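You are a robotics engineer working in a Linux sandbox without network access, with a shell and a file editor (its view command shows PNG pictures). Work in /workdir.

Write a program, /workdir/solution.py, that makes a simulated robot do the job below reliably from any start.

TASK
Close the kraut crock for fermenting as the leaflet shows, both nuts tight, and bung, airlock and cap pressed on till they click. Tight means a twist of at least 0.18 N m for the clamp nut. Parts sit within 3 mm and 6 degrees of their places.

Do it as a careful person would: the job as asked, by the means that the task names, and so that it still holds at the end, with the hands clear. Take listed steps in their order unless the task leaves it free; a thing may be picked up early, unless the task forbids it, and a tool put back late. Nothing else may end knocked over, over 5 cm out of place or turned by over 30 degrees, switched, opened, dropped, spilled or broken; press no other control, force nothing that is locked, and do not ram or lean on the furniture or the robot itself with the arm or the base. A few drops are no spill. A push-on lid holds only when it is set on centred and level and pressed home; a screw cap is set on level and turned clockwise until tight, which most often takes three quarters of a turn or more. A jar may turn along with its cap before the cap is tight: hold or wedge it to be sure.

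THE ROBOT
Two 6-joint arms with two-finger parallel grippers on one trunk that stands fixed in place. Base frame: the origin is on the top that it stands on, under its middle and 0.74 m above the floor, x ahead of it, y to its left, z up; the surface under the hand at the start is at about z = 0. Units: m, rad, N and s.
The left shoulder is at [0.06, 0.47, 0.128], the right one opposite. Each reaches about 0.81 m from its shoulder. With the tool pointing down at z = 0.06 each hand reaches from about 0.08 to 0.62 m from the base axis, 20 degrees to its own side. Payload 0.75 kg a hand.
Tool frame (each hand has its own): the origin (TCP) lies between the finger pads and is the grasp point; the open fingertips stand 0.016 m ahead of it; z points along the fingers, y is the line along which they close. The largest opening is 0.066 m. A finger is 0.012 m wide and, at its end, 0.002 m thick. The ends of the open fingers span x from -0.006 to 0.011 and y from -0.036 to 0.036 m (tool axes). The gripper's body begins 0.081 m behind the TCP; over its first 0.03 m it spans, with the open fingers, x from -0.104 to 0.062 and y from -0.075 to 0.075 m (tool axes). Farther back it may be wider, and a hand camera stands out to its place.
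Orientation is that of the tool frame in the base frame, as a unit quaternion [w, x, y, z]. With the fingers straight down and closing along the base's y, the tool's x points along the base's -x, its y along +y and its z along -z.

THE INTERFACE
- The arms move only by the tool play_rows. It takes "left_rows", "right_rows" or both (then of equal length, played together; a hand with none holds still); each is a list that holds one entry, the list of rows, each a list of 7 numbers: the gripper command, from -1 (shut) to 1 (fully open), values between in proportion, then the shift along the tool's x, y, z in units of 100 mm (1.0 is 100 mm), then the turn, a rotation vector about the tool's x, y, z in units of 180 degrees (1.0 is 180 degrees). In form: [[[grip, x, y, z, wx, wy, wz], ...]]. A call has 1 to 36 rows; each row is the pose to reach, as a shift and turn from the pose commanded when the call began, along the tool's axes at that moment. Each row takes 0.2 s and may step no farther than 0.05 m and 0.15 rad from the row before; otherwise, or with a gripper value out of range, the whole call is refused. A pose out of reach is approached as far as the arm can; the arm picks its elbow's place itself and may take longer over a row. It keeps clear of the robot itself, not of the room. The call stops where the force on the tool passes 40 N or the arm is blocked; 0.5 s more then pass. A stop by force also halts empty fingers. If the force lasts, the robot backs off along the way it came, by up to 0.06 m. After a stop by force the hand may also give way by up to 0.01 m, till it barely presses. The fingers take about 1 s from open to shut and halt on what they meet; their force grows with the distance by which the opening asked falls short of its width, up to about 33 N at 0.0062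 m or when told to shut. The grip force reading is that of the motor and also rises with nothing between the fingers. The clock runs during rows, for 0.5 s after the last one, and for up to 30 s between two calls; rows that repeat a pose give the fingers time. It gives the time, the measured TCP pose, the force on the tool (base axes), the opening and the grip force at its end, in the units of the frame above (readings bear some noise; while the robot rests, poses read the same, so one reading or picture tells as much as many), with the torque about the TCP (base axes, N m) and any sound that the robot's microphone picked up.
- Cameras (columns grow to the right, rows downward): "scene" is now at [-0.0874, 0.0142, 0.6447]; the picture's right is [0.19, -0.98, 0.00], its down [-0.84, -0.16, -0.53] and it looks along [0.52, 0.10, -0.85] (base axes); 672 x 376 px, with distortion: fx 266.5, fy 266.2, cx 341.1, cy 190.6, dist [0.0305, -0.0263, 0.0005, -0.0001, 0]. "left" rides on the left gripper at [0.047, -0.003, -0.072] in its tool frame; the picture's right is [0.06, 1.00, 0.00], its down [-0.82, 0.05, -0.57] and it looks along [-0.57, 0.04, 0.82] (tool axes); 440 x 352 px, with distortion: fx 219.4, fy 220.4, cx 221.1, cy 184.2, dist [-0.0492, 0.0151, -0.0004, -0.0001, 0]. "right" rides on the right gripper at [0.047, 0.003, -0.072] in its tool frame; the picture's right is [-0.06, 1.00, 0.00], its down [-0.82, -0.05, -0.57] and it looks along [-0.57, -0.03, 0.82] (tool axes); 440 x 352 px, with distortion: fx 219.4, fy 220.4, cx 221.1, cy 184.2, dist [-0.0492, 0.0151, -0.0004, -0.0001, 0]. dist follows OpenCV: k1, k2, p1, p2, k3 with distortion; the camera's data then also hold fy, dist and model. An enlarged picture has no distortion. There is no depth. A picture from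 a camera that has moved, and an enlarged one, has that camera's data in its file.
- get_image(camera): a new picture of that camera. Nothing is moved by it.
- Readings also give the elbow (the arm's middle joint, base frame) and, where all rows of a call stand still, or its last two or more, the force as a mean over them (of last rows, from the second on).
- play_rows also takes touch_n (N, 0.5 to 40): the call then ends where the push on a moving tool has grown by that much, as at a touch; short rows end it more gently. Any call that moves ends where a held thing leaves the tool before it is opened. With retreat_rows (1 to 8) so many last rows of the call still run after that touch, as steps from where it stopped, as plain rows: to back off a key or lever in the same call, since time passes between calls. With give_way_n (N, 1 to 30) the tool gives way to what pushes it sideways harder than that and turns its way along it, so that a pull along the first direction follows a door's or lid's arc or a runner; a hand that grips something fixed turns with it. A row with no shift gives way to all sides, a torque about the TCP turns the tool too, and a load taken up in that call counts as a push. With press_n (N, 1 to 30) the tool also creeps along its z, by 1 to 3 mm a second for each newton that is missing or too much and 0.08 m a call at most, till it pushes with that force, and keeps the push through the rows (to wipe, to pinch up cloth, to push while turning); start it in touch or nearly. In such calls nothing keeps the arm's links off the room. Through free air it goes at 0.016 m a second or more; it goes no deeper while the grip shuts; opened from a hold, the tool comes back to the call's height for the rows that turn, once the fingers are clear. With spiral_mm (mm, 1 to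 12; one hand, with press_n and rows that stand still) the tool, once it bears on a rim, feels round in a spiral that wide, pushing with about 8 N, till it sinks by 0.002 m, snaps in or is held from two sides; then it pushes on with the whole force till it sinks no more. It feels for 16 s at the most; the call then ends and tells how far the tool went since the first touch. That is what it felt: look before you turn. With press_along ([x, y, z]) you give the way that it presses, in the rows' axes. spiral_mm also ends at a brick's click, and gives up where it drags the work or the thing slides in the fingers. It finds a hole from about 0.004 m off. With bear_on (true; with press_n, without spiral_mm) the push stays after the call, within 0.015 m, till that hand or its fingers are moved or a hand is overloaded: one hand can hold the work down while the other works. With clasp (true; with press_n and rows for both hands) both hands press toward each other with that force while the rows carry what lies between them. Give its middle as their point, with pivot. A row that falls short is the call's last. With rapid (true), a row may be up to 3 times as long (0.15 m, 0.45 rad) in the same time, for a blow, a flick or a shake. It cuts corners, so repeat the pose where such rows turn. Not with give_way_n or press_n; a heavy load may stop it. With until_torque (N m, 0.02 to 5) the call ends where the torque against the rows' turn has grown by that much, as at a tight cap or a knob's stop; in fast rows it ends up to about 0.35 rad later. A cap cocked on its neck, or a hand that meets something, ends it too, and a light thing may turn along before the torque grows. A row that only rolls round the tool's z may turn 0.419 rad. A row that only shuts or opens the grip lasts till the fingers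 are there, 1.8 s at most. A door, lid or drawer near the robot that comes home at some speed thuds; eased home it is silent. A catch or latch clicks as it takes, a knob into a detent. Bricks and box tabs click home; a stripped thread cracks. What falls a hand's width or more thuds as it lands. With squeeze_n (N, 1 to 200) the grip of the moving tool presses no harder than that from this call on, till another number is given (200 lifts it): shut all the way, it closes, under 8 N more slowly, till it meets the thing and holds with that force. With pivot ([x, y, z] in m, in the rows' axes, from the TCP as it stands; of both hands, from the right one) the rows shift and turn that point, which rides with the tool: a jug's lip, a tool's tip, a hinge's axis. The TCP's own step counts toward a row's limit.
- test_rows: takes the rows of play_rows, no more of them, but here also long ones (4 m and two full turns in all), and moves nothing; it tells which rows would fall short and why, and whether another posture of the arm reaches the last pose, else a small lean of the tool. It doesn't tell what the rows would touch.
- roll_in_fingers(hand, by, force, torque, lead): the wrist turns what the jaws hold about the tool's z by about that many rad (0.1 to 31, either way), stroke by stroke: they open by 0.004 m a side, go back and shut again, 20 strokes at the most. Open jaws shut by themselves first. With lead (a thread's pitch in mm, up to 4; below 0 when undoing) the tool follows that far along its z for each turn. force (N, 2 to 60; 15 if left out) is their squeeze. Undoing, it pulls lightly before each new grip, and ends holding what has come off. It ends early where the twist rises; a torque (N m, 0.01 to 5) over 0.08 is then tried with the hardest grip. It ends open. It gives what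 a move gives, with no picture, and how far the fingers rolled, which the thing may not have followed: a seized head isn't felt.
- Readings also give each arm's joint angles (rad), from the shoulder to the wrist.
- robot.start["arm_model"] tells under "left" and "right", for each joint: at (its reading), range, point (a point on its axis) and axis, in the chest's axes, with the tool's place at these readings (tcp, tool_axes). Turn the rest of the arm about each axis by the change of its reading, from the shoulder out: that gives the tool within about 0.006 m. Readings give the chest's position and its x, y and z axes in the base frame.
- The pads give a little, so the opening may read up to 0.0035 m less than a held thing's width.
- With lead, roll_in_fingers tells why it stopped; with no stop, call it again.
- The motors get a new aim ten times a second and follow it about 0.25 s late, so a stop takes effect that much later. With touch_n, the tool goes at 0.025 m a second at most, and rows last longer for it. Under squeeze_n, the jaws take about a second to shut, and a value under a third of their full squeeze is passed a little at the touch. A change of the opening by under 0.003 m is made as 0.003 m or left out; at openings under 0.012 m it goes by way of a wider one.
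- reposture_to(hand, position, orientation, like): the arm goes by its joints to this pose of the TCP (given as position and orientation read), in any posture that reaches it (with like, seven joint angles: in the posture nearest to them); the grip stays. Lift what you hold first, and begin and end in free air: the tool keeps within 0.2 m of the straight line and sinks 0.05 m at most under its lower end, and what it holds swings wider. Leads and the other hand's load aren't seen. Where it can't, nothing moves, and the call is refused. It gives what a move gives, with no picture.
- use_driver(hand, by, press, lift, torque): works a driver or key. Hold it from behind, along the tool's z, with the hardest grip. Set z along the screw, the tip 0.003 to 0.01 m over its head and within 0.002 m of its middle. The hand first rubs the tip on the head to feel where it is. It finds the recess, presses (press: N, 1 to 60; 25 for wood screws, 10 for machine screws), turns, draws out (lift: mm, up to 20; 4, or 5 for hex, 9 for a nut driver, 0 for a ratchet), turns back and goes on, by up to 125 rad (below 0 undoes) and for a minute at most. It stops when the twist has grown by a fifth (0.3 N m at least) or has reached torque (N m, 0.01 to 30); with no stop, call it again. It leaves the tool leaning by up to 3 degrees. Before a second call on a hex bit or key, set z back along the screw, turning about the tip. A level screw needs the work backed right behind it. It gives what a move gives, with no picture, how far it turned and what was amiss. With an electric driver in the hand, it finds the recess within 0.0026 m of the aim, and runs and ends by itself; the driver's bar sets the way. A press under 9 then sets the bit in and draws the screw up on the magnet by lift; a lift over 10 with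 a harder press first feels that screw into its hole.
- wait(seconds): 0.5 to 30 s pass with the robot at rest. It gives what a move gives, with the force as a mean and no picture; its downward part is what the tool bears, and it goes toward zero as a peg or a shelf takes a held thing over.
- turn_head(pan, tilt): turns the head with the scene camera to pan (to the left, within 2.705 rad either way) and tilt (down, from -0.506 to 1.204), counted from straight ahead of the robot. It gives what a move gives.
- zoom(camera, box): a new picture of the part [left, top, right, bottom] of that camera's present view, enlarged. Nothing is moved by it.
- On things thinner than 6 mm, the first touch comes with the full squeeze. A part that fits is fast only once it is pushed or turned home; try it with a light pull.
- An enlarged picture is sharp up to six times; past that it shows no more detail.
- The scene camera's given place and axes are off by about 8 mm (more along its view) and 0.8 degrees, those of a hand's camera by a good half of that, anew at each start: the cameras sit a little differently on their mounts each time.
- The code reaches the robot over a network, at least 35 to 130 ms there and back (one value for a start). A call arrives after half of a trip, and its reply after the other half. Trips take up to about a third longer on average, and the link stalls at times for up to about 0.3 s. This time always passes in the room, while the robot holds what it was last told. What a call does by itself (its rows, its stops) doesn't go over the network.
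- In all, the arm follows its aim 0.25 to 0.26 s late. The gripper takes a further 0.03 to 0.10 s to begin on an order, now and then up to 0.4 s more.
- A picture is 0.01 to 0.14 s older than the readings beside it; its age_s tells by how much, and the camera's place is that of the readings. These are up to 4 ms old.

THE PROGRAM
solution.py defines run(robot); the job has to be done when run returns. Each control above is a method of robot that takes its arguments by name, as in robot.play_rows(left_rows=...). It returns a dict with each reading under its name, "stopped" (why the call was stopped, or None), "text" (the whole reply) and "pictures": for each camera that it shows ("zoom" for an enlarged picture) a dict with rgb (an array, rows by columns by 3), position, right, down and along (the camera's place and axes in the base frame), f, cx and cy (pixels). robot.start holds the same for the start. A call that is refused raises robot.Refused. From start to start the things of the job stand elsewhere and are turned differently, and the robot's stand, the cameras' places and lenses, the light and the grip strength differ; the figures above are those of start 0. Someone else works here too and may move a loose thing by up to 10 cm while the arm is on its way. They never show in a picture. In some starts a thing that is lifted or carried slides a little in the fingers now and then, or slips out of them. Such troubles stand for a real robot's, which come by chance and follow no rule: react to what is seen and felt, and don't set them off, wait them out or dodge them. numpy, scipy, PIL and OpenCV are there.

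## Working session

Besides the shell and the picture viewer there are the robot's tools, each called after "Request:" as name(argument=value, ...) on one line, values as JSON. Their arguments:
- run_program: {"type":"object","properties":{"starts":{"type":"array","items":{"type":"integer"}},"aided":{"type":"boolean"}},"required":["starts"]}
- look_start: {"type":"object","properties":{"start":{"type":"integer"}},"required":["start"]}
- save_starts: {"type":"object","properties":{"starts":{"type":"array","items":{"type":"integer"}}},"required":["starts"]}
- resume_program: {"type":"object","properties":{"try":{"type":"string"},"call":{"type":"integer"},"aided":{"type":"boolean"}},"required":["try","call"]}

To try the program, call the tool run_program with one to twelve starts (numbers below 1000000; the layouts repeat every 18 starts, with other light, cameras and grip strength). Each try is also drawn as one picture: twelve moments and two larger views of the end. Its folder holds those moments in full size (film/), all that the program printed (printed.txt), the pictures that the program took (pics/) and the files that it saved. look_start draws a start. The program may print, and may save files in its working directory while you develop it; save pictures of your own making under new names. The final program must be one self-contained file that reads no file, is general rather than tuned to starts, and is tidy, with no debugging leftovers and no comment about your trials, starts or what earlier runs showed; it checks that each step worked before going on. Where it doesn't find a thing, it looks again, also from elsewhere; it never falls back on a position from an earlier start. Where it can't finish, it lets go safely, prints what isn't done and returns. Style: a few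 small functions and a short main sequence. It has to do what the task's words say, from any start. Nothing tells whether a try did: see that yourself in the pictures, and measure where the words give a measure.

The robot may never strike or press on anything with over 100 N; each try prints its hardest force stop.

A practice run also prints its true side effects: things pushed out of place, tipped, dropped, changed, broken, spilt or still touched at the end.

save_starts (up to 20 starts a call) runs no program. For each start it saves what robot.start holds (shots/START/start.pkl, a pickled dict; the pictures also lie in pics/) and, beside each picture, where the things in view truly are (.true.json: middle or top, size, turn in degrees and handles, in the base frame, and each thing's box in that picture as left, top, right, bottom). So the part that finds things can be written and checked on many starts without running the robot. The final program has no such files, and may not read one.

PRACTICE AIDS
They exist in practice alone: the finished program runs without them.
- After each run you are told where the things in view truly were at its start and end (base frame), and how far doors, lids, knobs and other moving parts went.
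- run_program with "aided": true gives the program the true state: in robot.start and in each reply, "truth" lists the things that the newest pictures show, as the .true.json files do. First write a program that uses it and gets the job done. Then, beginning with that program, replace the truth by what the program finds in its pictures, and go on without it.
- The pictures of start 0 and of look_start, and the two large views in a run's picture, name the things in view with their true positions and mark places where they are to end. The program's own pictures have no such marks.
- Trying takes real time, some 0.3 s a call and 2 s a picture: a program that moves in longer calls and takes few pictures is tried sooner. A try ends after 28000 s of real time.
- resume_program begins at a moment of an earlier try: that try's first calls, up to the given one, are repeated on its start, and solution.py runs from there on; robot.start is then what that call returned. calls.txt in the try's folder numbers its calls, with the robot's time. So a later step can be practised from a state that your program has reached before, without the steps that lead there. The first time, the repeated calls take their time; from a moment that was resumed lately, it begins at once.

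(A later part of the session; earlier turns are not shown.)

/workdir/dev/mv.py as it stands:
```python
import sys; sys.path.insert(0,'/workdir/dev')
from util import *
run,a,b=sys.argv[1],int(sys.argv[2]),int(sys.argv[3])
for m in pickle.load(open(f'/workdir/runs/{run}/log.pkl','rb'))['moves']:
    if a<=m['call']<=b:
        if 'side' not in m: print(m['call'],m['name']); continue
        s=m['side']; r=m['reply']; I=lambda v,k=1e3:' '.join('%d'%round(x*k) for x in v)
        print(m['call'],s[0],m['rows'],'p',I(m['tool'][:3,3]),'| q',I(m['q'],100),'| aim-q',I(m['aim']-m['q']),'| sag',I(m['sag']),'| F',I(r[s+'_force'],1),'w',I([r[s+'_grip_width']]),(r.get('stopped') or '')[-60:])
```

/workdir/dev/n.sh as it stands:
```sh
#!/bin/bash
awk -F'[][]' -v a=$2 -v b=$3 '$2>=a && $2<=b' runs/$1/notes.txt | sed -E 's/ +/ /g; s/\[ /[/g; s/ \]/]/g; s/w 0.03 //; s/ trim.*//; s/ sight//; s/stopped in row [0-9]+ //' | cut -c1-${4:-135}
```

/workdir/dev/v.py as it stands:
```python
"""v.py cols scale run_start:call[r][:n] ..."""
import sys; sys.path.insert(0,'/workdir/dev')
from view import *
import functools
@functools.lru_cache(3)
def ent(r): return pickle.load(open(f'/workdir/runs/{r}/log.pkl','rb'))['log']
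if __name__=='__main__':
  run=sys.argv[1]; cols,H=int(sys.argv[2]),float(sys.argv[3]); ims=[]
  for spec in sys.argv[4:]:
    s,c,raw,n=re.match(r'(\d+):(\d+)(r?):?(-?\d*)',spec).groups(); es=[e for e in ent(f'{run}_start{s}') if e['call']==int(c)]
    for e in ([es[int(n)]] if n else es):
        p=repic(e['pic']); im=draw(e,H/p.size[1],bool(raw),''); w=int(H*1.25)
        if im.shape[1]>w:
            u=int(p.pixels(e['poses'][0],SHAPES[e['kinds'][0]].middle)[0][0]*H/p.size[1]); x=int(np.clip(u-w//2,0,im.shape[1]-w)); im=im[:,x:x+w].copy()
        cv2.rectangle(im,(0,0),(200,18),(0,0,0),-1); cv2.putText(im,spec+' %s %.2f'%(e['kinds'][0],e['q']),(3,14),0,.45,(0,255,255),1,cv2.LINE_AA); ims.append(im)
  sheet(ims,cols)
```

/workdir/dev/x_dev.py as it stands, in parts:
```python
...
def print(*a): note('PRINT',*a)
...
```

View /workdir/tmp/a.png

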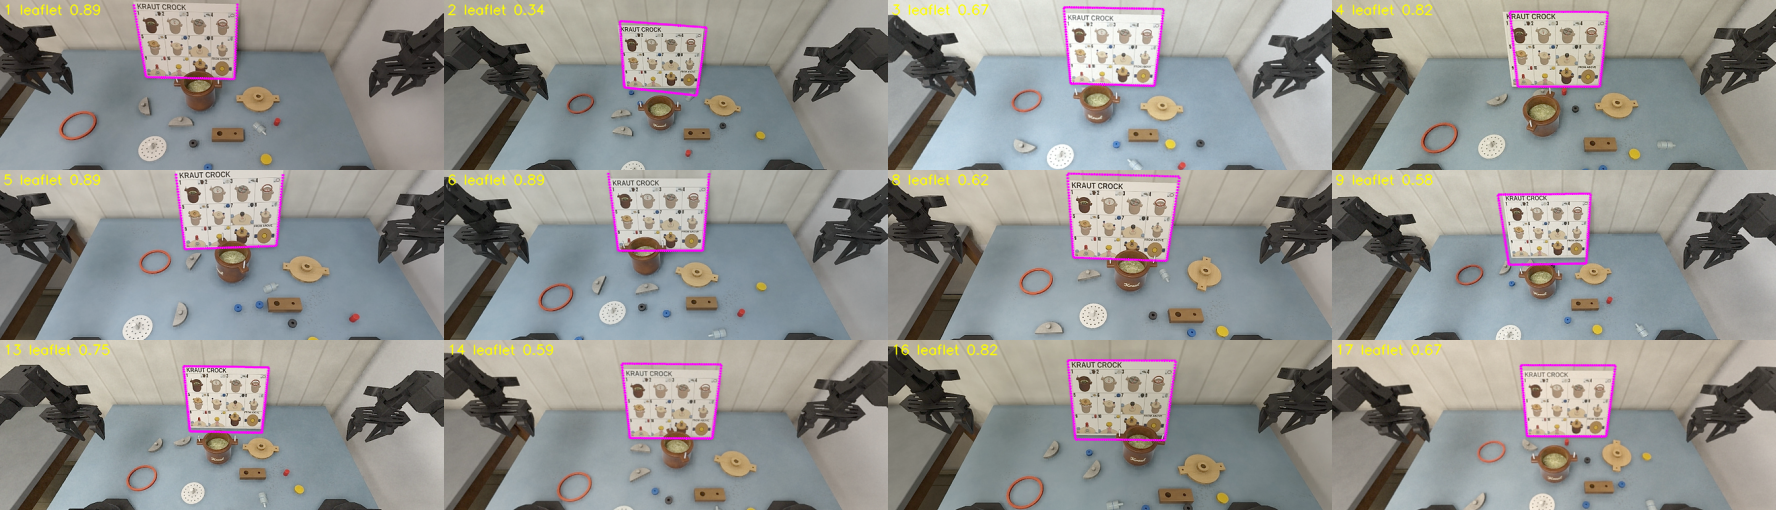

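```bash
cd /workdir && dev/n.sh 030_start1 1100 1180 | tail -14; python3 dev/mv.py 030_start16 428 440 | cut -c1-150;  python3 dev/mv.py 030_start17 544 560 | cut -c1-150; dev/n.sh 030_start9 840 881;  dev/n.sh 030_start2 200 231; python3 dev/mv.py 030_start2 218 229 | cut -c1-150
```

```text
[1122] STOP (left hand): the torque grew by the amount asked
[1123] h 134.7 turn 4 dev [-0.7 0.1 0.] M [-0.27, -0.21, -0.39] lag6 0 [([433, 15, 142], -158, 0)]
[1127] nut l 0.69 0.75 [-79.5 1.1 142.] true [-80.4 -0.3 142.] 0 mis [1.2 -5.8 0.6]
[1136] h 134.7 turn 80 dev [-3.3 -2.7 0.3] M [-0.15, -0.55, 0.46] lag6 29 [([431, 15, 142], -165, 0)]
[1140] nut l 0.66 0.75 [-79.5 0.5 141.6] true [-80.6 -0.8 142.] 0 mis [0.7 -6.2 0.6]
[1145] STOP (left hand): the torque grew by the amount asked
[1146] h 134.3 turn 9 dev [0.4 -0.4 0.1] M [-0.36, -0.1, -0.34] lag6 0 [([430, 15, 142], -165, 0)]
[1150] nut l 0.7 0.74 [-79.7 1. 142.] true [-80.8 0.2 142.] 0 mis [1.1 -5.8 0.7]
[1156] STOP (left hand): the torque grew by the amount asked
[1157] h 134.7 turn 2 dev [-0.3 0. 0.1] M [-0.44, -0.12, -0.41] lag6 0 [([430, 15, 142], -165, 0)]
[1160] == saved tight2 1220 s cpu 139
[1169] stroke left 32 0.0
[1175] nut l 0.63 0.83 [81.1 -2.7 145.3] true [79.8 -0.4 144.] 0 mis [2.9 -2.5 2.1]
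[1175] PRINT nut: the nut is not on its stud
432 r 1 p 302 -475 255 | q 0 -43 190 0 163 0 | aim-q -1 -15 -5 1 5 0 | sag 1 -9 -8 -3 -2 3 | F 5 1 -1 w 22 
434 play_rows
435 r 27 p 303 82 68 | q 116 97 54 -1 151 -8 | aim-q -3 -17 13 3 -18 -4 | sag 1 -9 -8 -3 -2 3 | F -6 -12 2 w 22 
437 r 2 p 303 84 51 | q 116 96 62 0 143 -8 | aim-q -2 -65 22 1 -17 -2 | sag 0 -27 3 -1 -9 1 | F -8 -18 -3 w 22  after the stop); the commanded pose is
438 r 3 p 306 87 47 | q 116 94 68 -1 137 -8 | aim-q -4 -40 28 0 -17 1 | sag 0 -27 3 -1 -9 1 | F 15 34 1 w 22 
439 r 15 p 305 82 33 | q 116 93 74 -1 133 -8 | aim-q -1 -14 -5 2 6 1 | sag -1 -24 16 -1 -11 1 | F 1 2 -3 w 22 
440 r 1 p 304 82 34 | q 116 93 74 -1 133 -8 | aim-q -1 -15 -4 2 5 1 | sag -1 -24 16 -1 -11 1 | F 1 4 0 w 15 
545 l 1 p 357 59 149 | q -94 60 95 2 160 -6 | aim-q -3 -43 -10 3 0 -1 | sag 0 -23 -13 -2 5 2 | F 15 -21 4 w 7 
546 l 7 p 357 60 199 | q -94 63 73 2 180 -6 | aim-q 1 -4 -24 -3 11 3 | sag 0 -23 -13 -2 5 2 | F -15 21 -11 w 7 
548 l 19 p 166 149 68 | q -126 9 203 6 101 -140 | aim-q -1 -3 2 5 -3 1 | sag 0 -22 -16 -2 5 2 | F 0 -3 6 w 7 
549 l 6 p 165 151 25 | q -126 17 210 7 87 -140 | aim-q -7 -2 -1 7 2 -11 | sag -2 -21 -8 0 3 -1 | F 2 -2 7 w 7 
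550 l 15 p 164 151 24 | q -126 17 211 7 86 -141 | aim-q 0 -20 -3 1 1 -3 | sag -4 -20 -7 2 6 -5 | F 2 -9 0 w 7 
551 l 6 p 163 152 21 | q -126 17 211 7 86 -142 | aim-q 0 2 -2 3 0 0 | sag -4 -20 -7 2 6 -5 | F -2 9 6 w 7 
552 l 3 p 163 152 21 | q -126 17 210 7 86 -141 | aim-q 0 5 -2 3 0 -2 | sag -4 -20 -7 2 6 -5 | F 0 4 8 w 7 
553 l 3 p 163 152 21 | q -126 17 210 7 86 -141 | aim-q 0 9 -2 3 1 -2 | sag -4 -20 -7 2 6 -5 | F -2 9 10 w 7 
554 l 3 p 163 152 21 | q -126 17 210 7 86 -141 | aim-q 0 13 -2 3 0 -2 | sag -4 -20 -7 2 6 -5 | F -1 3 14 w 7 
555 l 3 p 163 151 21 | q -126 18 210 7 86 -142 | aim-q 2 16 0 0 -2 2 | sag -4 -20 -7 2 6 -5 | F -4 12 16 w 7 
556 l 3 p 163 151 21 | q -126 18 210 7 86 -142 | aim-q 2 20 0 0 -2 2 | sag -4 -20 -7 2 6 -5 | F -4 10 18 w 7 
557 l 3 p 163 151 21 | q -127 18 210 7 86 -142 | aim-q 2 24 0 0 -2 2 | sag -4 -20 -7 2 6 -5 | F -4 8 20 w 7 
558 l 3 p 163 151 21 | q -126 18 210 7 86 -142 | aim-q 2 27 1 0 -2 2 | sag -4 -20 -7 2 6 -5 | F -5 12 22 w 7 
559 l 1 p 162 155 20 | q -126 18 210 7 88 -141 | aim-q 1 23 2 0 -19 -1 | sag -4 -20 -7 2 6 -5 | F 1 -1 1 w 14  after the stop); the commanded pose is 
560 l 6 p 162 154 72 | q -127 7 204 7 104 -141 | aim-q -2 -19 -10 -2 5 0 | sag -4 -20 -7 2 6 -5 | F 0 1 -10 w 20 
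[840] == saved tight1 918 s cpu 104
[849] stroke right 13 10.0
[855] nut r 0.8 0.84 [-79.5 0.5 142.3] true [-80.4 1. 142.] 0 mis [0.7 -5.5 1.9]
[862] STOP (right hand): the torque grew by the amount asked
[863] h 134.9 turn 10 dev [-0.5 2. -0.3] M [-0.26, 0.14, -0.24] lag6 0 [([371, -8, 142], 49, 0)]
[867] nut r 0.82 0.86 [-79.4 0.2 142.] true [-79.4 1.1 142.] 0 mis [0.6 -5.8 2.1]
[876] STOP (right hand): the held thing left the tool
[877] h 134.6 turn 92 dev [0.7 1.7 7.3] M [-0.36, 0.21, -0.01] w 0.0 lag6 0 [([359, -16, 142], 38, 0)]
[881] == saved again2 955 s cpu 107
[203] stone l 0.65 0.75 [-1.4 -29.8 142.2] true [-1. -29. 142.] 2 mis [1.4 48.5 1.4]
[207] stone l 0.66 0.74 [-1. -29.1 142.3] true [-1. -29. 143.] 1 mis [1.2 48.6 0.9]
[217] stone l 0.67 0.74 [-0.7 -29.5 129.6] true [-1. -29. 130.] 2 mis [0.7 35.9 1.1]
[220] stone l 0.64 0.77 [-1.7 -30.1 105.8] true [-2. -30. 106.] 1 mis [1.7 12.1 0.5]
[230] stone l 0.7 0.77 [3.6 -29.5 93.8] true [3. -29. 94.] 0 mis [3.6 0.1 1.]
[230] PRINT stone: the stone does not sit right
218 l 8 p 394 59 124 | q -96 60 104 19 140 -90 | aim-q -1 -33 -2 5 -3 -2 | sag 1 -36 -5 -1 -6 4 | F 11 -15 4 w 15 
221 l 2 p 394 60 124 | q -96 59 108 20 137 -92 | aim-q -1 -52 3 4 -7 -2 | sag 1 -36 -7 0 0 2 | F 16 -22 3 w 15 
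222 l 15 p 394 62 122 | q -96 59 109 20 137 -91 | aim-q 0 -33 -5 0 -3 -1 | sag 2 -35 -4 0 -1 2 | F 3 -2 -2 w 15 
223 l 15 p 394 61 121 | q -96 58 109 20 136 -91 | aim-q 0 -33 -9 3 1 -3 | sag 1 -35 -3 1 -4 1 | F 0 1 -4 w 15 
224 l 6 p 394 61 119 | q -96 59 109 20 136 -91 | aim-q 0 -5 -8 3 -1 -3 | sag 1 -35 -3 1 -4 1 | F -1 2 3 w 15 
225 l 4 p 394 61 114 | q -96 60 109 20 135 -91 | aim-q 0 -2 -10 0 5 -5 | sag 1 -35 -3 1 -4 1 | F 1 -1 6 w 15 
226 l 3 p 394 61 113 | q -96 60 109 20 136 -91 | aim-q 1 -1 -5 -2 0 -2 | sag 1 -35 -3 1 -4 1 | F -12 17 -1 w 15 
227 l 1 p 394 61 113 | q -96 60 109 20 136 -91 | aim-q 0 -1 -7 1 2 -3 | sag 1 -35 -3 1 -4 1 | F 1 -1 8 w 22 
228 l 6 p 393 61 160 | q -96 58 97 19 149 -89 | aim-q 2 -41 -23 -1 10 8 | sag 1 -35 -3 1 -4 1 | F -2 4 -10 w 22 
```

```bash
cd /workdir && python3 dev/v.py 030 4 352 1:1175 9:874 17:398 13:221
```

```text
(no output)
```

View /workdir/tmp/a.png

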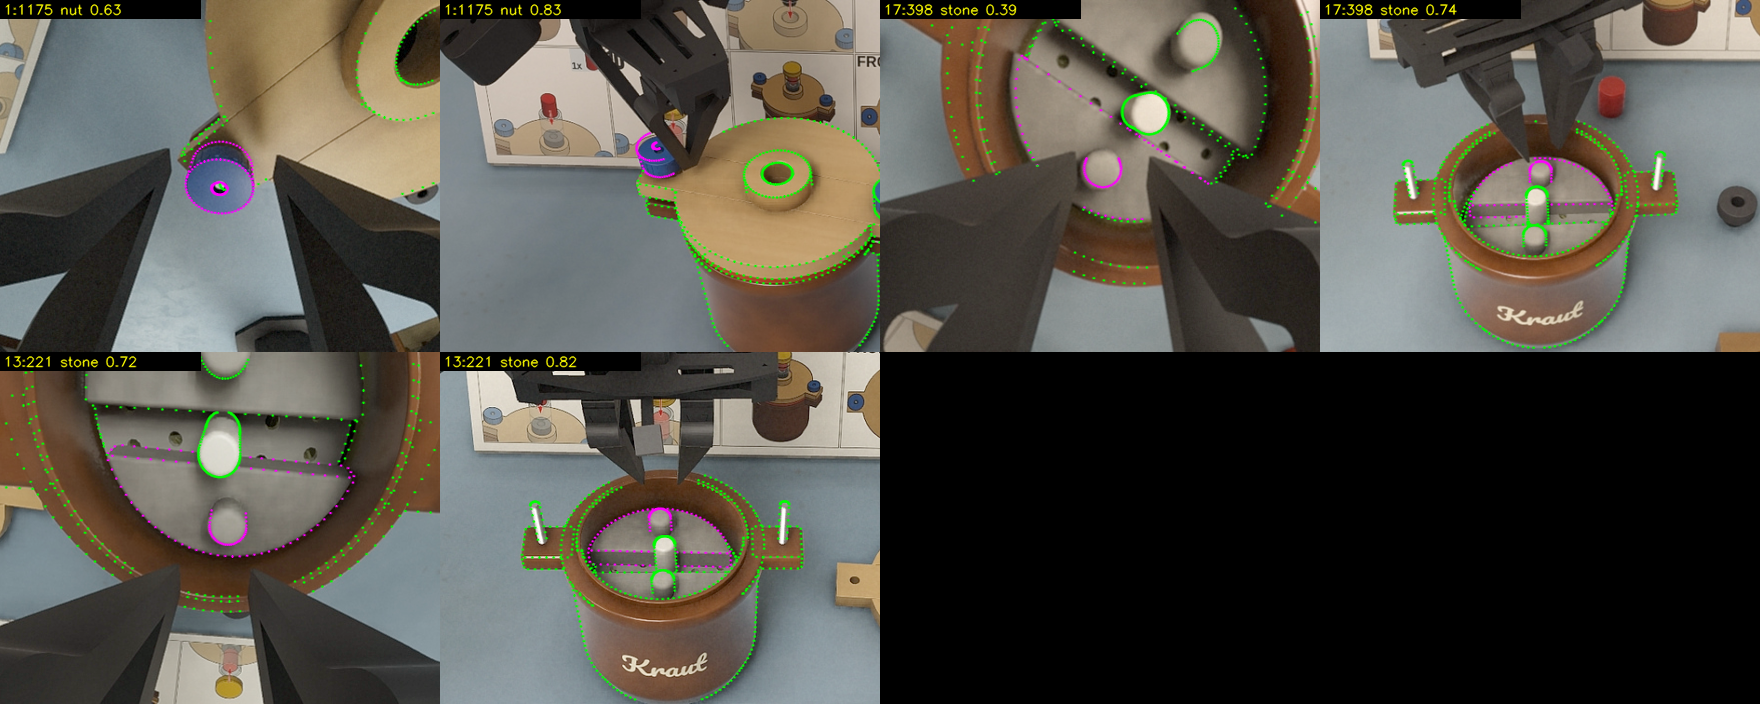

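```bash
cd /workdir && grep -nE '^ *(22[0-9]|230)\b' runs/030_start2/calls.txt | cut -c1-120 | head -12; cat > solution.py <<'E'
import numpy as np
def run(robot):
    def show(tag):
        r=robot.zoom(camera='left',box=[0,0,440,352]); robot.zoom(camera='scene',box=[280,90,400,160])
        print(tag,[(t['centre'],t['yaw'],t['tilt']) for t in r['truth'] if 'stone' in t['name']])
    show('before')
    r=robot.play_rows(left_rows=[[[2*.022/.066-1,0,0,0,0,0,0]]]); print(r['left_position'],r['left_grip_width']); show('open')
    r=robot.play_rows(left_rows=[[[2*.022/.066-1,0,0,0,0,0,0]]*3]); print(r['left_position'],r['left_grip_width']); show('wait')
E
```

```text
220:220 321.6 s zoom
221:221 323.4 s play_rows
222:222 327.0 s play_rows
223:223 330.5 s play_rows
224:224 332.3 s play_rows
225:225 333.7 s play_rows
226:226 334.8 s play_rows
227:227 336.1 s play_rows
228:228 337.9 s play_rows
229:229 337.9 s zoom
230:230 338.0 s zoom
```

Request:
resume_program(try="030_start2", call=226, aided=true)

```text
start 2: the program ran to its end; ended at 338 s after 8 calls; force stops 0; side effects: kc weight is still touched; picture: runs/031_start2/film.png
truly, at the start (base frame, m): kraut crock middle [0.365, 0.05, 0.075], turned -90.0 degrees; pressing grid middle [0.107, 0.156, 0.019], turned 27.0 degrees; weight stone middle [0.409, 0.253, 0.016], turned -79.0 degrees; weight stone middle [0.306, 0.223, 0.016], turned -101.0 degrees; rubber seal middle [0.479, 0.481, 0.004], turned 24.0 degrees; crock lid middle [0.466, -0.273, 0.013], turned -108.0 degrees; airlock bell middle [0.188, -0.074, 0.015], turned 55.0 degrees; clamp nut middle [0.554, 0.221, 0.008], turned -30.0 degrees; clamp nut middle [0.476, 0.164, 0.008], turned 98.0 degrees; rubber bung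 middle [0.33, -0.249, 0.012], turned 12.0 degrees; airlock cup middle [0.527, -0.106, 0.017], turned 140.0 degrees; dust cap middle [0.282, -0.421, 0.006], turned 138.0 degrees; airlock holder middle [0.285, -0.12, 0.012], turned -90.0 degrees; kraut crock leaflet middle [0.694, 0.05, 0.133], turned -90.0 degrees
truly, at the end (base frame, m): kraut crock middle [0.365, 0.05, 0.075], turned -90.0 degrees; pressing grid middle [0.365, 0.049, 0.094], turned 38.0 degrees; weight stone middle [0.335, 0.049, 0.094], turned 89.0 degrees; weight stone middle [0.394, 0.053, 0.094], turned -90.0 degrees; rubber seal middle [0.479, 0.481, 0.004], turned 24.0 degrees; crock lid middle [0.466, -0.273, 0.013], turned -108.0 degrees; airlock bell middle [0.188, -0.074, 0.015], turned 55.0 degrees; clamp nut middle [0.554, 0.221, 0.008], turned -30.0 degrees; clamp nut middle [0.476, 0.164, 0.008], turned 98.0 degrees; rubber bung middle [0.33, -0.249, 0.012], turned 12.0 degrees; airlock cup middle [0.527, -0.106, 0.017], turned 140.0 degrees; dust cap middle [0.282, -0.421, 0.006], turned 138.0 degrees; airlock holder middle [0.285, -0.12, 0.012], turned -90.0 degrees; kraut crock leaflet middle [0.694, 0.05, 0.133], turned -90.0 degrees
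before [([0.335, 0.049, 0.094], 89.0, 0), ([0.395, 0.05, 0.095], -91.0, 0)]
[0.397, 0.0524, 0.111] 0.0217
open [([0.335, 0.049, 0.094], 89.0, 0), ([0.394, 0.053, 0.094], -90.0, 0)]
[0.397, 0.0524, 0.111] 0.0217
wait [([0.335, 0.049, 0.094], 89.0, 0), ([0.394, 0.053, 0.094], -90.0, 0)]
```

```bash
cd /workdir && ls -la . src dev && wc -l src/*.py
```

```text
.:
total 56
drwxr-xr-x  9 agent agent 4096 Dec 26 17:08 .
drwxr-xr-x 22 root  root  4096 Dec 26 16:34 ..
-rw-r--r--  1 agent agent  238 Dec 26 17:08 build.py
drwxr-xr-x  2 agent agent 4096 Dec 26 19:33 dev
-rw-r--r--  1 agent agent  871 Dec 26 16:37 mont.py
drwxr-xr-x  2 agent agent 4096 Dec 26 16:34 pics
-rw-r--r--  1 agent agent  740 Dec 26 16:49 plot.py
drwxr-xr-x 40 agent agent 4096 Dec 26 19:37 runs
drwxr-xr-x 20 agent agent 4096 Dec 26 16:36 shots
-rw-r--r--  1 agent agent  530 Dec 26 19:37 solution.py
drwxr-xr-x  2 agent agent 4096 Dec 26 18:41 src
drwxr-xr-x  3 agent agent 4096 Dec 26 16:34 start0
drwxr-xr-x  4 agent agent 4096 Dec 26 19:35 tmp

dev:
total 156
drwxr-xr-x 2 agent agent  4096 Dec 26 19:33 .
drwxr-xr-x 9 agent agent  4096 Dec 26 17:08 ..
-rw-r--r-- 1 agent agent  1200 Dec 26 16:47 arm0.py
-rw-r--r-- 1 agent agent  1202 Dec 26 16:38 base0.py
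-rw-r--r-- 1 agent agent  3833 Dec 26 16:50 geo.py
-rw-r--r-- 1 agent agent  1145 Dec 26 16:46 kin0.py
-rw-r--r-- 1 agent agent 70160 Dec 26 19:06 lib.py
-rw-r--r-- 1 agent agent   587 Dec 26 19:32 mv.py
-rwxr-xr-x 1 agent agent   204 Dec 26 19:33 n.sh
-rw-r--r-- 1 agent agent  3420 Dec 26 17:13 shapes_p.py
-rwxr-xr-x 1 agent agent   362 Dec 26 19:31 sum.sh
-rw-r--r-- 1 agent agent  1986 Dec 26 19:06 util.py
-rw-r--r-- 1 agent agent   963 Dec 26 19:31 v.py
-rw-r--r-- 1 agent agent  5809 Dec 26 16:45 v0.py
-rw-r--r-- 1 agent agent  1654 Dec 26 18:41 view.py
-rw-r--r-- 1 agent agent  1704 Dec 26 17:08 x_collect.py
-rw-r--r-- 1 agent agent  6405 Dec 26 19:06 x_dev.py
-rw-r--r-- 1 agent agent  1045 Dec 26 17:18 x_find.py
-rw-r--r-- 1 agent agent   604 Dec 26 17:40 x_job.py
-rw-r--r-- 1 agent agent  1012 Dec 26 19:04 x_t.py

src:
total 96
drwxr-xr-x 2 agent agent  4096 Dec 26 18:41 .
drwxr-xr-x 9 agent agent  4096 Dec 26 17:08 ..
-rw-r--r-- 1 agent agent  2026 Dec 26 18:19 a_geometry.py
-rw-r--r-- 1 agent agent  6060 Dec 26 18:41 b_shapes.py
-rw-r--r-- 1 agent agent 10383 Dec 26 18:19 c_vision.py
-rw-r--r-- 1 agent agent 11295 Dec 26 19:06 d_parts.py
-rw-r--r-- 1 agent agent 12565 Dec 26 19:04 e_arm.py
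-rw-r--r-- 1 agent agent  9386 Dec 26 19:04 f_plan.py
-rw-r--r-- 1 agent agent  4390 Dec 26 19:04 g_handling.py
-rw-r--r-- 1 agent agent  7813 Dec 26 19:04 h_fitting.py
-rw-r--r-- 1 agent agent  3502 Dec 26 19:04 i_nuts.py
-rw-r--r-- 1 agent agent  2740 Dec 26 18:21 z_main.py
   79 src/a_geometry.py
  116 src/b_shapes.py
  207 src/c_vision.py
  221 src/d_parts.py
  239 src/e_arm.py
  195 src/f_plan.py
  109 src/g_handling.py
  181 src/h_fitting.py
   71 src/i_nuts.py
   71 src/z_main.py
 1489 total
```

```bash
cd /workdir && cat src/a_geometry.py src/b_shapes.py
```

```text
"""Closes a kraut crock: grid, stones, seal, lid, nuts, bung, airlock cup, bell and cap.

Parts are found by colour and measured by fitting their outlines to the pictures. Each arm is
calibrated against them, and each part is lined up with its seat by sight before it goes down.
Poses are 4 x 4 matrices in the base frame; shapes are given in mm.
"""
import copy
import itertools
from dataclasses import dataclass

import cv2
import numpy as np
from scipy.optimize import least_squares
from scipy.spatial.transform import Rotation

MM = 0.001
DEG = np.pi / 180


class Trouble(Exception):
    """A step did not work out."""


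# ---------------------------------------------------------------- poses

def frame(shift=(0, 0, 0), turn=(0, 0, 0)):
    shift, turn = np.broadcast_arrays(np.array(shift, float), np.array(turn, float))
    pose = np.tile(np.eye(4), (shift.size // 3, 1, 1))
    pose[:, :3, :3] = Rotation.from_rotvec(turn.reshape(-1, 3).copy()).as_matrix()
    pose[:, :3, 3] = shift.reshape(-1, 3)
    return pose.reshape(*shift.shape[:-1], 4, 4)


def spin(axis, angle):
    return frame(turn=np.multiply.outer(angle, np.eye(3)['xyz'.index(axis)]))


def up(height):
    return frame(np.multiply.outer(height, (0, 0, 1)))


def nudge(x):
    return frame(x[..., :3], x[..., 3:6])


def nudge_about(point, x):
    return frame(point) @ nudge(x) @ frame(-point)


def twist(pose):
    turn = Rotation.from_matrix(pose[..., :3, :3].reshape(-1, 3, 3)).as_rotvec()
    return np.concatenate([pose[..., :3, 3], turn.reshape(*pose.shape[:-2], 3)], -1)


def inv(pose):
    return np.linalg.inv(pose)


def apply(pose, points):
    return points @ pose[:3, :3].T + pose[:3, 3]


def norm(v):
    return np.linalg.norm(v, axis=-1)


def unit(v):
    return v / np.maximum(norm(v), 1e-12)[..., None]


def spread(shift, turn):
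    """Six standard deviations, from mm and degrees."""
    return np.r_[np.ones(3) * shift * MM, np.ones(3) * turn * DEG]


def tilt(pose):
    return np.arccos(np.clip(pose[..., 2, 2], -1, 1))


# ---------------------------------------------------------------- shapes

def divide(points, step, scale=1):
    points = np.array(points, float)
    runs = [np.linspace(a, b, max(1, int(norm((b - a) * scale) / step + 0.99)), endpoint=False)
            for a, b in zip(points, points[1:])]
    return np.vstack(runs + [points[-1:]])


def lathe(profile, at=(0, 0)):
    r, z = divide(profile, 6 if np.max(profile) > 60 else 4).T
    a = np.linspace(0, 2 * np.pi, 24 if r.max() < 5 else 56 if r.max() < 30 else 96, endpoint=False)
    return np.dstack([at[0] + np.outer(r, np.cos(a)), at[1] + np.outer(r, np.sin(a)), np.outer(z, a * 0 + 1)])


def loft(low, high, step=5):
    """A solid between two outlines of (x, y, z) corners."""
    corners = np.hstack([low, high])
    ring = divide([*corners, corners[0]], step * 1.4)[:-1]
    low, high = ring[:, :3], ring[:, 3:]
    levels = [low * 0 + low.mean(0), low, high, high * 0 + high.mean(0)]
    runs = [np.linspace(a, b, int(norm(b - a).mean() / step) + 1, endpoint=False) for a, b in zip(levels, levels[1:])]
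    return np.vstack(runs + [levels[-1:]])


def prism(outline, z0, z1, step=5):
    return loft(*[[(x, y, z) for x, y in outline] for z in (z0, z1)], step)


def oblong(x0, x1, y0, y1, z):
    return np.array([(x0, y0, z), (x1, y0, z), (x1, y1, z), (x0, y1, z)], float)


def block(x0, x1, y, z0, z1, step=5):
    return loft(oblong(x0, x1, -y, y, z0), oblong(x0, x1, -y, y, z1), step)


def arc(radius, chord):
    a = np.linspace(np.arcsin(chord / radius), np.pi - np.arcsin(chord / radius), 40)
    return radius * np.c_[np.cos(a), np.sin(a)]


def bore(radius, z, x):
    return lathe([(radius + 0.4, z + 0.01), (radius, z), (radius, z - 4)], (x, 0))


class Shape:
    """A mesh of quads, with the edges that may show as outline or crease."""

    def __init__(self, *skins, creases=True):
        self.skins, faces, edges = skins, [], []
        for skin in skins:
            v = skin * MM
            w = np.roll(v, -1, 1)
            quads = np.stack([v[:-1], w[:-1], w[1:], v[1:]], 2)
            n = unit(np.cross(quads[:, :, 2] - quads[:, :, 0], quads[:, :, 3] - quads[:, :, 1]))
            faces.append(np.concatenate([quads, n[:, :, None]], 2).reshape(-1, 5, 3))
            edges.append(np.stack([v[1:-1], w[1:-1], n[:-1], n[1:]], 2).reshape(-1, 4, 3))
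            edges.append(np.stack([v[:-1], v[1:], np.roll(n, 1, 1), n], 2).reshape(-1, 4, 3))
        faces, edges = np.vstack(faces), np.vstack(edges)
        edges = edges[(edges[:, 2] * edges[:, 3]).sum(1) < 0.99999]
        self.quads, self.normals = faces[:, :4], faces[:, 4]
        self.points, self.along, self.sides = edges[:, :2].mean(1), edges[:, 1] - edges[:, 0], edges[:, 2:]
        self.sharp = ((edges[:, 2] * edges[:, 3]).sum(1) < 0.3) & creases
        corners = faces[:, 0]
        self.cloud = corners[np.unique(np.round(corners / 0.005), axis=0, return_index=True)[1]]
        self.middle = (corners.min(0) + corners.max(0)) / 2
        self.radius = norm(corners - self.middle).max()
        self.area = np.cross(faces[:, 2] - faces[:, 0], faces[:, 3] - faces[:, 1])[:, 2].clip(0).sum() / 2


STUD = 80
SHAPES = {
    'crock': Shape(
        lathe([(49, 0), (59, 5.5), (63.5, 18), (64.5, 98), (65.8, 106), (67.8, 110), (67.8, 113), (67.2, 114.4), (65.7, 115),
               (57.6, 115), (56.8, 115.8), (56.8, 119.1), (56.1, 119.8), (54.7, 119.8), (54, 119.1), (54, 73.5), (0, 73.5)]),
        block(60, 92.7, 13.7, 102, 113.6), block(-92.7, -60, 13.7, 102, 113.6),
        *[lathe([(2.9, 113.6), (2.9, 148.1), (2.3, 148.7), (0, 148.7)], (x, 0)) for x in (STUD, -STUD)]),
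    'holder': Shape(block(-60, 60, 25, 0, 23.3), bore(10.6, 23.3, -30), bore(5.6, 23.3, 30)),
    'leaflet': Shape(loft(*[[(x, -98, 5), (x, 64, 5), (x, 64, 284)] for x in (-210, 210)], 10)),
    'grid': Shape(lathe([(0, 0), (51, 0), (51, 3.8), (7, 3.8), (7, 36), (6.4, 37.4), (5, 38), (0, 38)])),
    'stone': Shape(prism(arc(50, 9.4), 0, 14.2),
                   lathe([(7.4, 14.2), (7.4, 28.6), (6.8, 30), (5.4, 30.6), (0, 30.6)], (0, 27.8))),
    'seal': Shape(lathe([(57.7, 4), (57.7, 0), (66.3, 0), (66.3, 7.4), (57.7, 7.4), (57.7, 4)])),
    'lid': Shape(prism([(94, 17), *arc(69, 17), (-94, 17), (-94, -17), *-arc(69, 17), (94, -17)], 0, 11.4),
                 lathe([(21.8, 11.4), (21.8, 25), (10, 25), (10, 11.4)]), bore(3.7, 11.4, STUD), bore(3.7, 11.4, -STUD)),
    'nut': Shape(lathe([(3.2, 5), (3.2, 0), (13.95, 0), (13.95, 14.6), (3.2, 14.6), (3.2, 10)])),
    'bung': Shape(lathe([(0, 0), (8.6, 0), (9.5, 12.2), (15, 12.2), (15, 22.4), (14.2, 23.2), (4.7, 23.2), (4.7, 18)])),
    'cup': Shape(lathe([(0, 0), (4, 0), (4.95, 2), (4.95, 19.2), (15.5, 19.2), (16.5, 20.2), (16.5, 59), (13.8, 59),
                        (13.8, 22)]), lathe([(16.4, 36.95), (16.55, 36.95), (16.55, 38.45), (16.4, 38.45)])),
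    'bell': Shape(lathe([(0, 0), (10.75, 0), (10.75, 28.2), (9.75, 29.2), (0, 29.2)])),
    'cap': Shape(lathe([(0, 0), (19.85, 0), (19.85, 10.3), (18.85, 11.3), (0, 11.3)])),
}


ARM_BASE = Shape(lathe([(0, 0), (125, 0), (125, 14), (75, 14), (75, 100), (50, 160), (0, 160)]))
POST = Shape(lathe([(0, 0), (45, 0), (45, 10), (0, 10)]), loft(oblong(-25, 25, -25, 25, 0), oblong(-90, -45, -22, 22, 480), 9))
HAND = Shape(block(-30, 30, 75, -110, -70, 16), block(36, 62, 16, -110, -63, 12), block(-115, -30, 28, -135, -82, 16),
             block(-40, 40, 40, -240, -110, 22))


def finger(back):
    """The finger on the +y side, from its tip to `back` along the tool's z."""
    tip = np.array([(-1.75, 0, 16), (8.16, 0, 16), (8.16, 1.6, 16), (-1.75, 1.6, 16)])
    knuckle = np.array([(-11, 1.6, -20), (14, 1.6, -20), (15.5, 17, -20), (-6, 12, -20)])
    skin = loft(tip + (knuckle - tip) * (16 - back) / 36, tip, 2 if back > -30 else 8)
    return [Shape(s, creases=False) for s in (skin, skin[:, ::-1] * (1, -1, 1))]


FINGER_TIPS, FINGERS = finger(-20), finger(-60)


def fingers(shapes, tool, opening):
    return [(shape, tool @ frame((0, side * opening / 2, 0))) for shape, side in zip(shapes, (1, -1))]
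```

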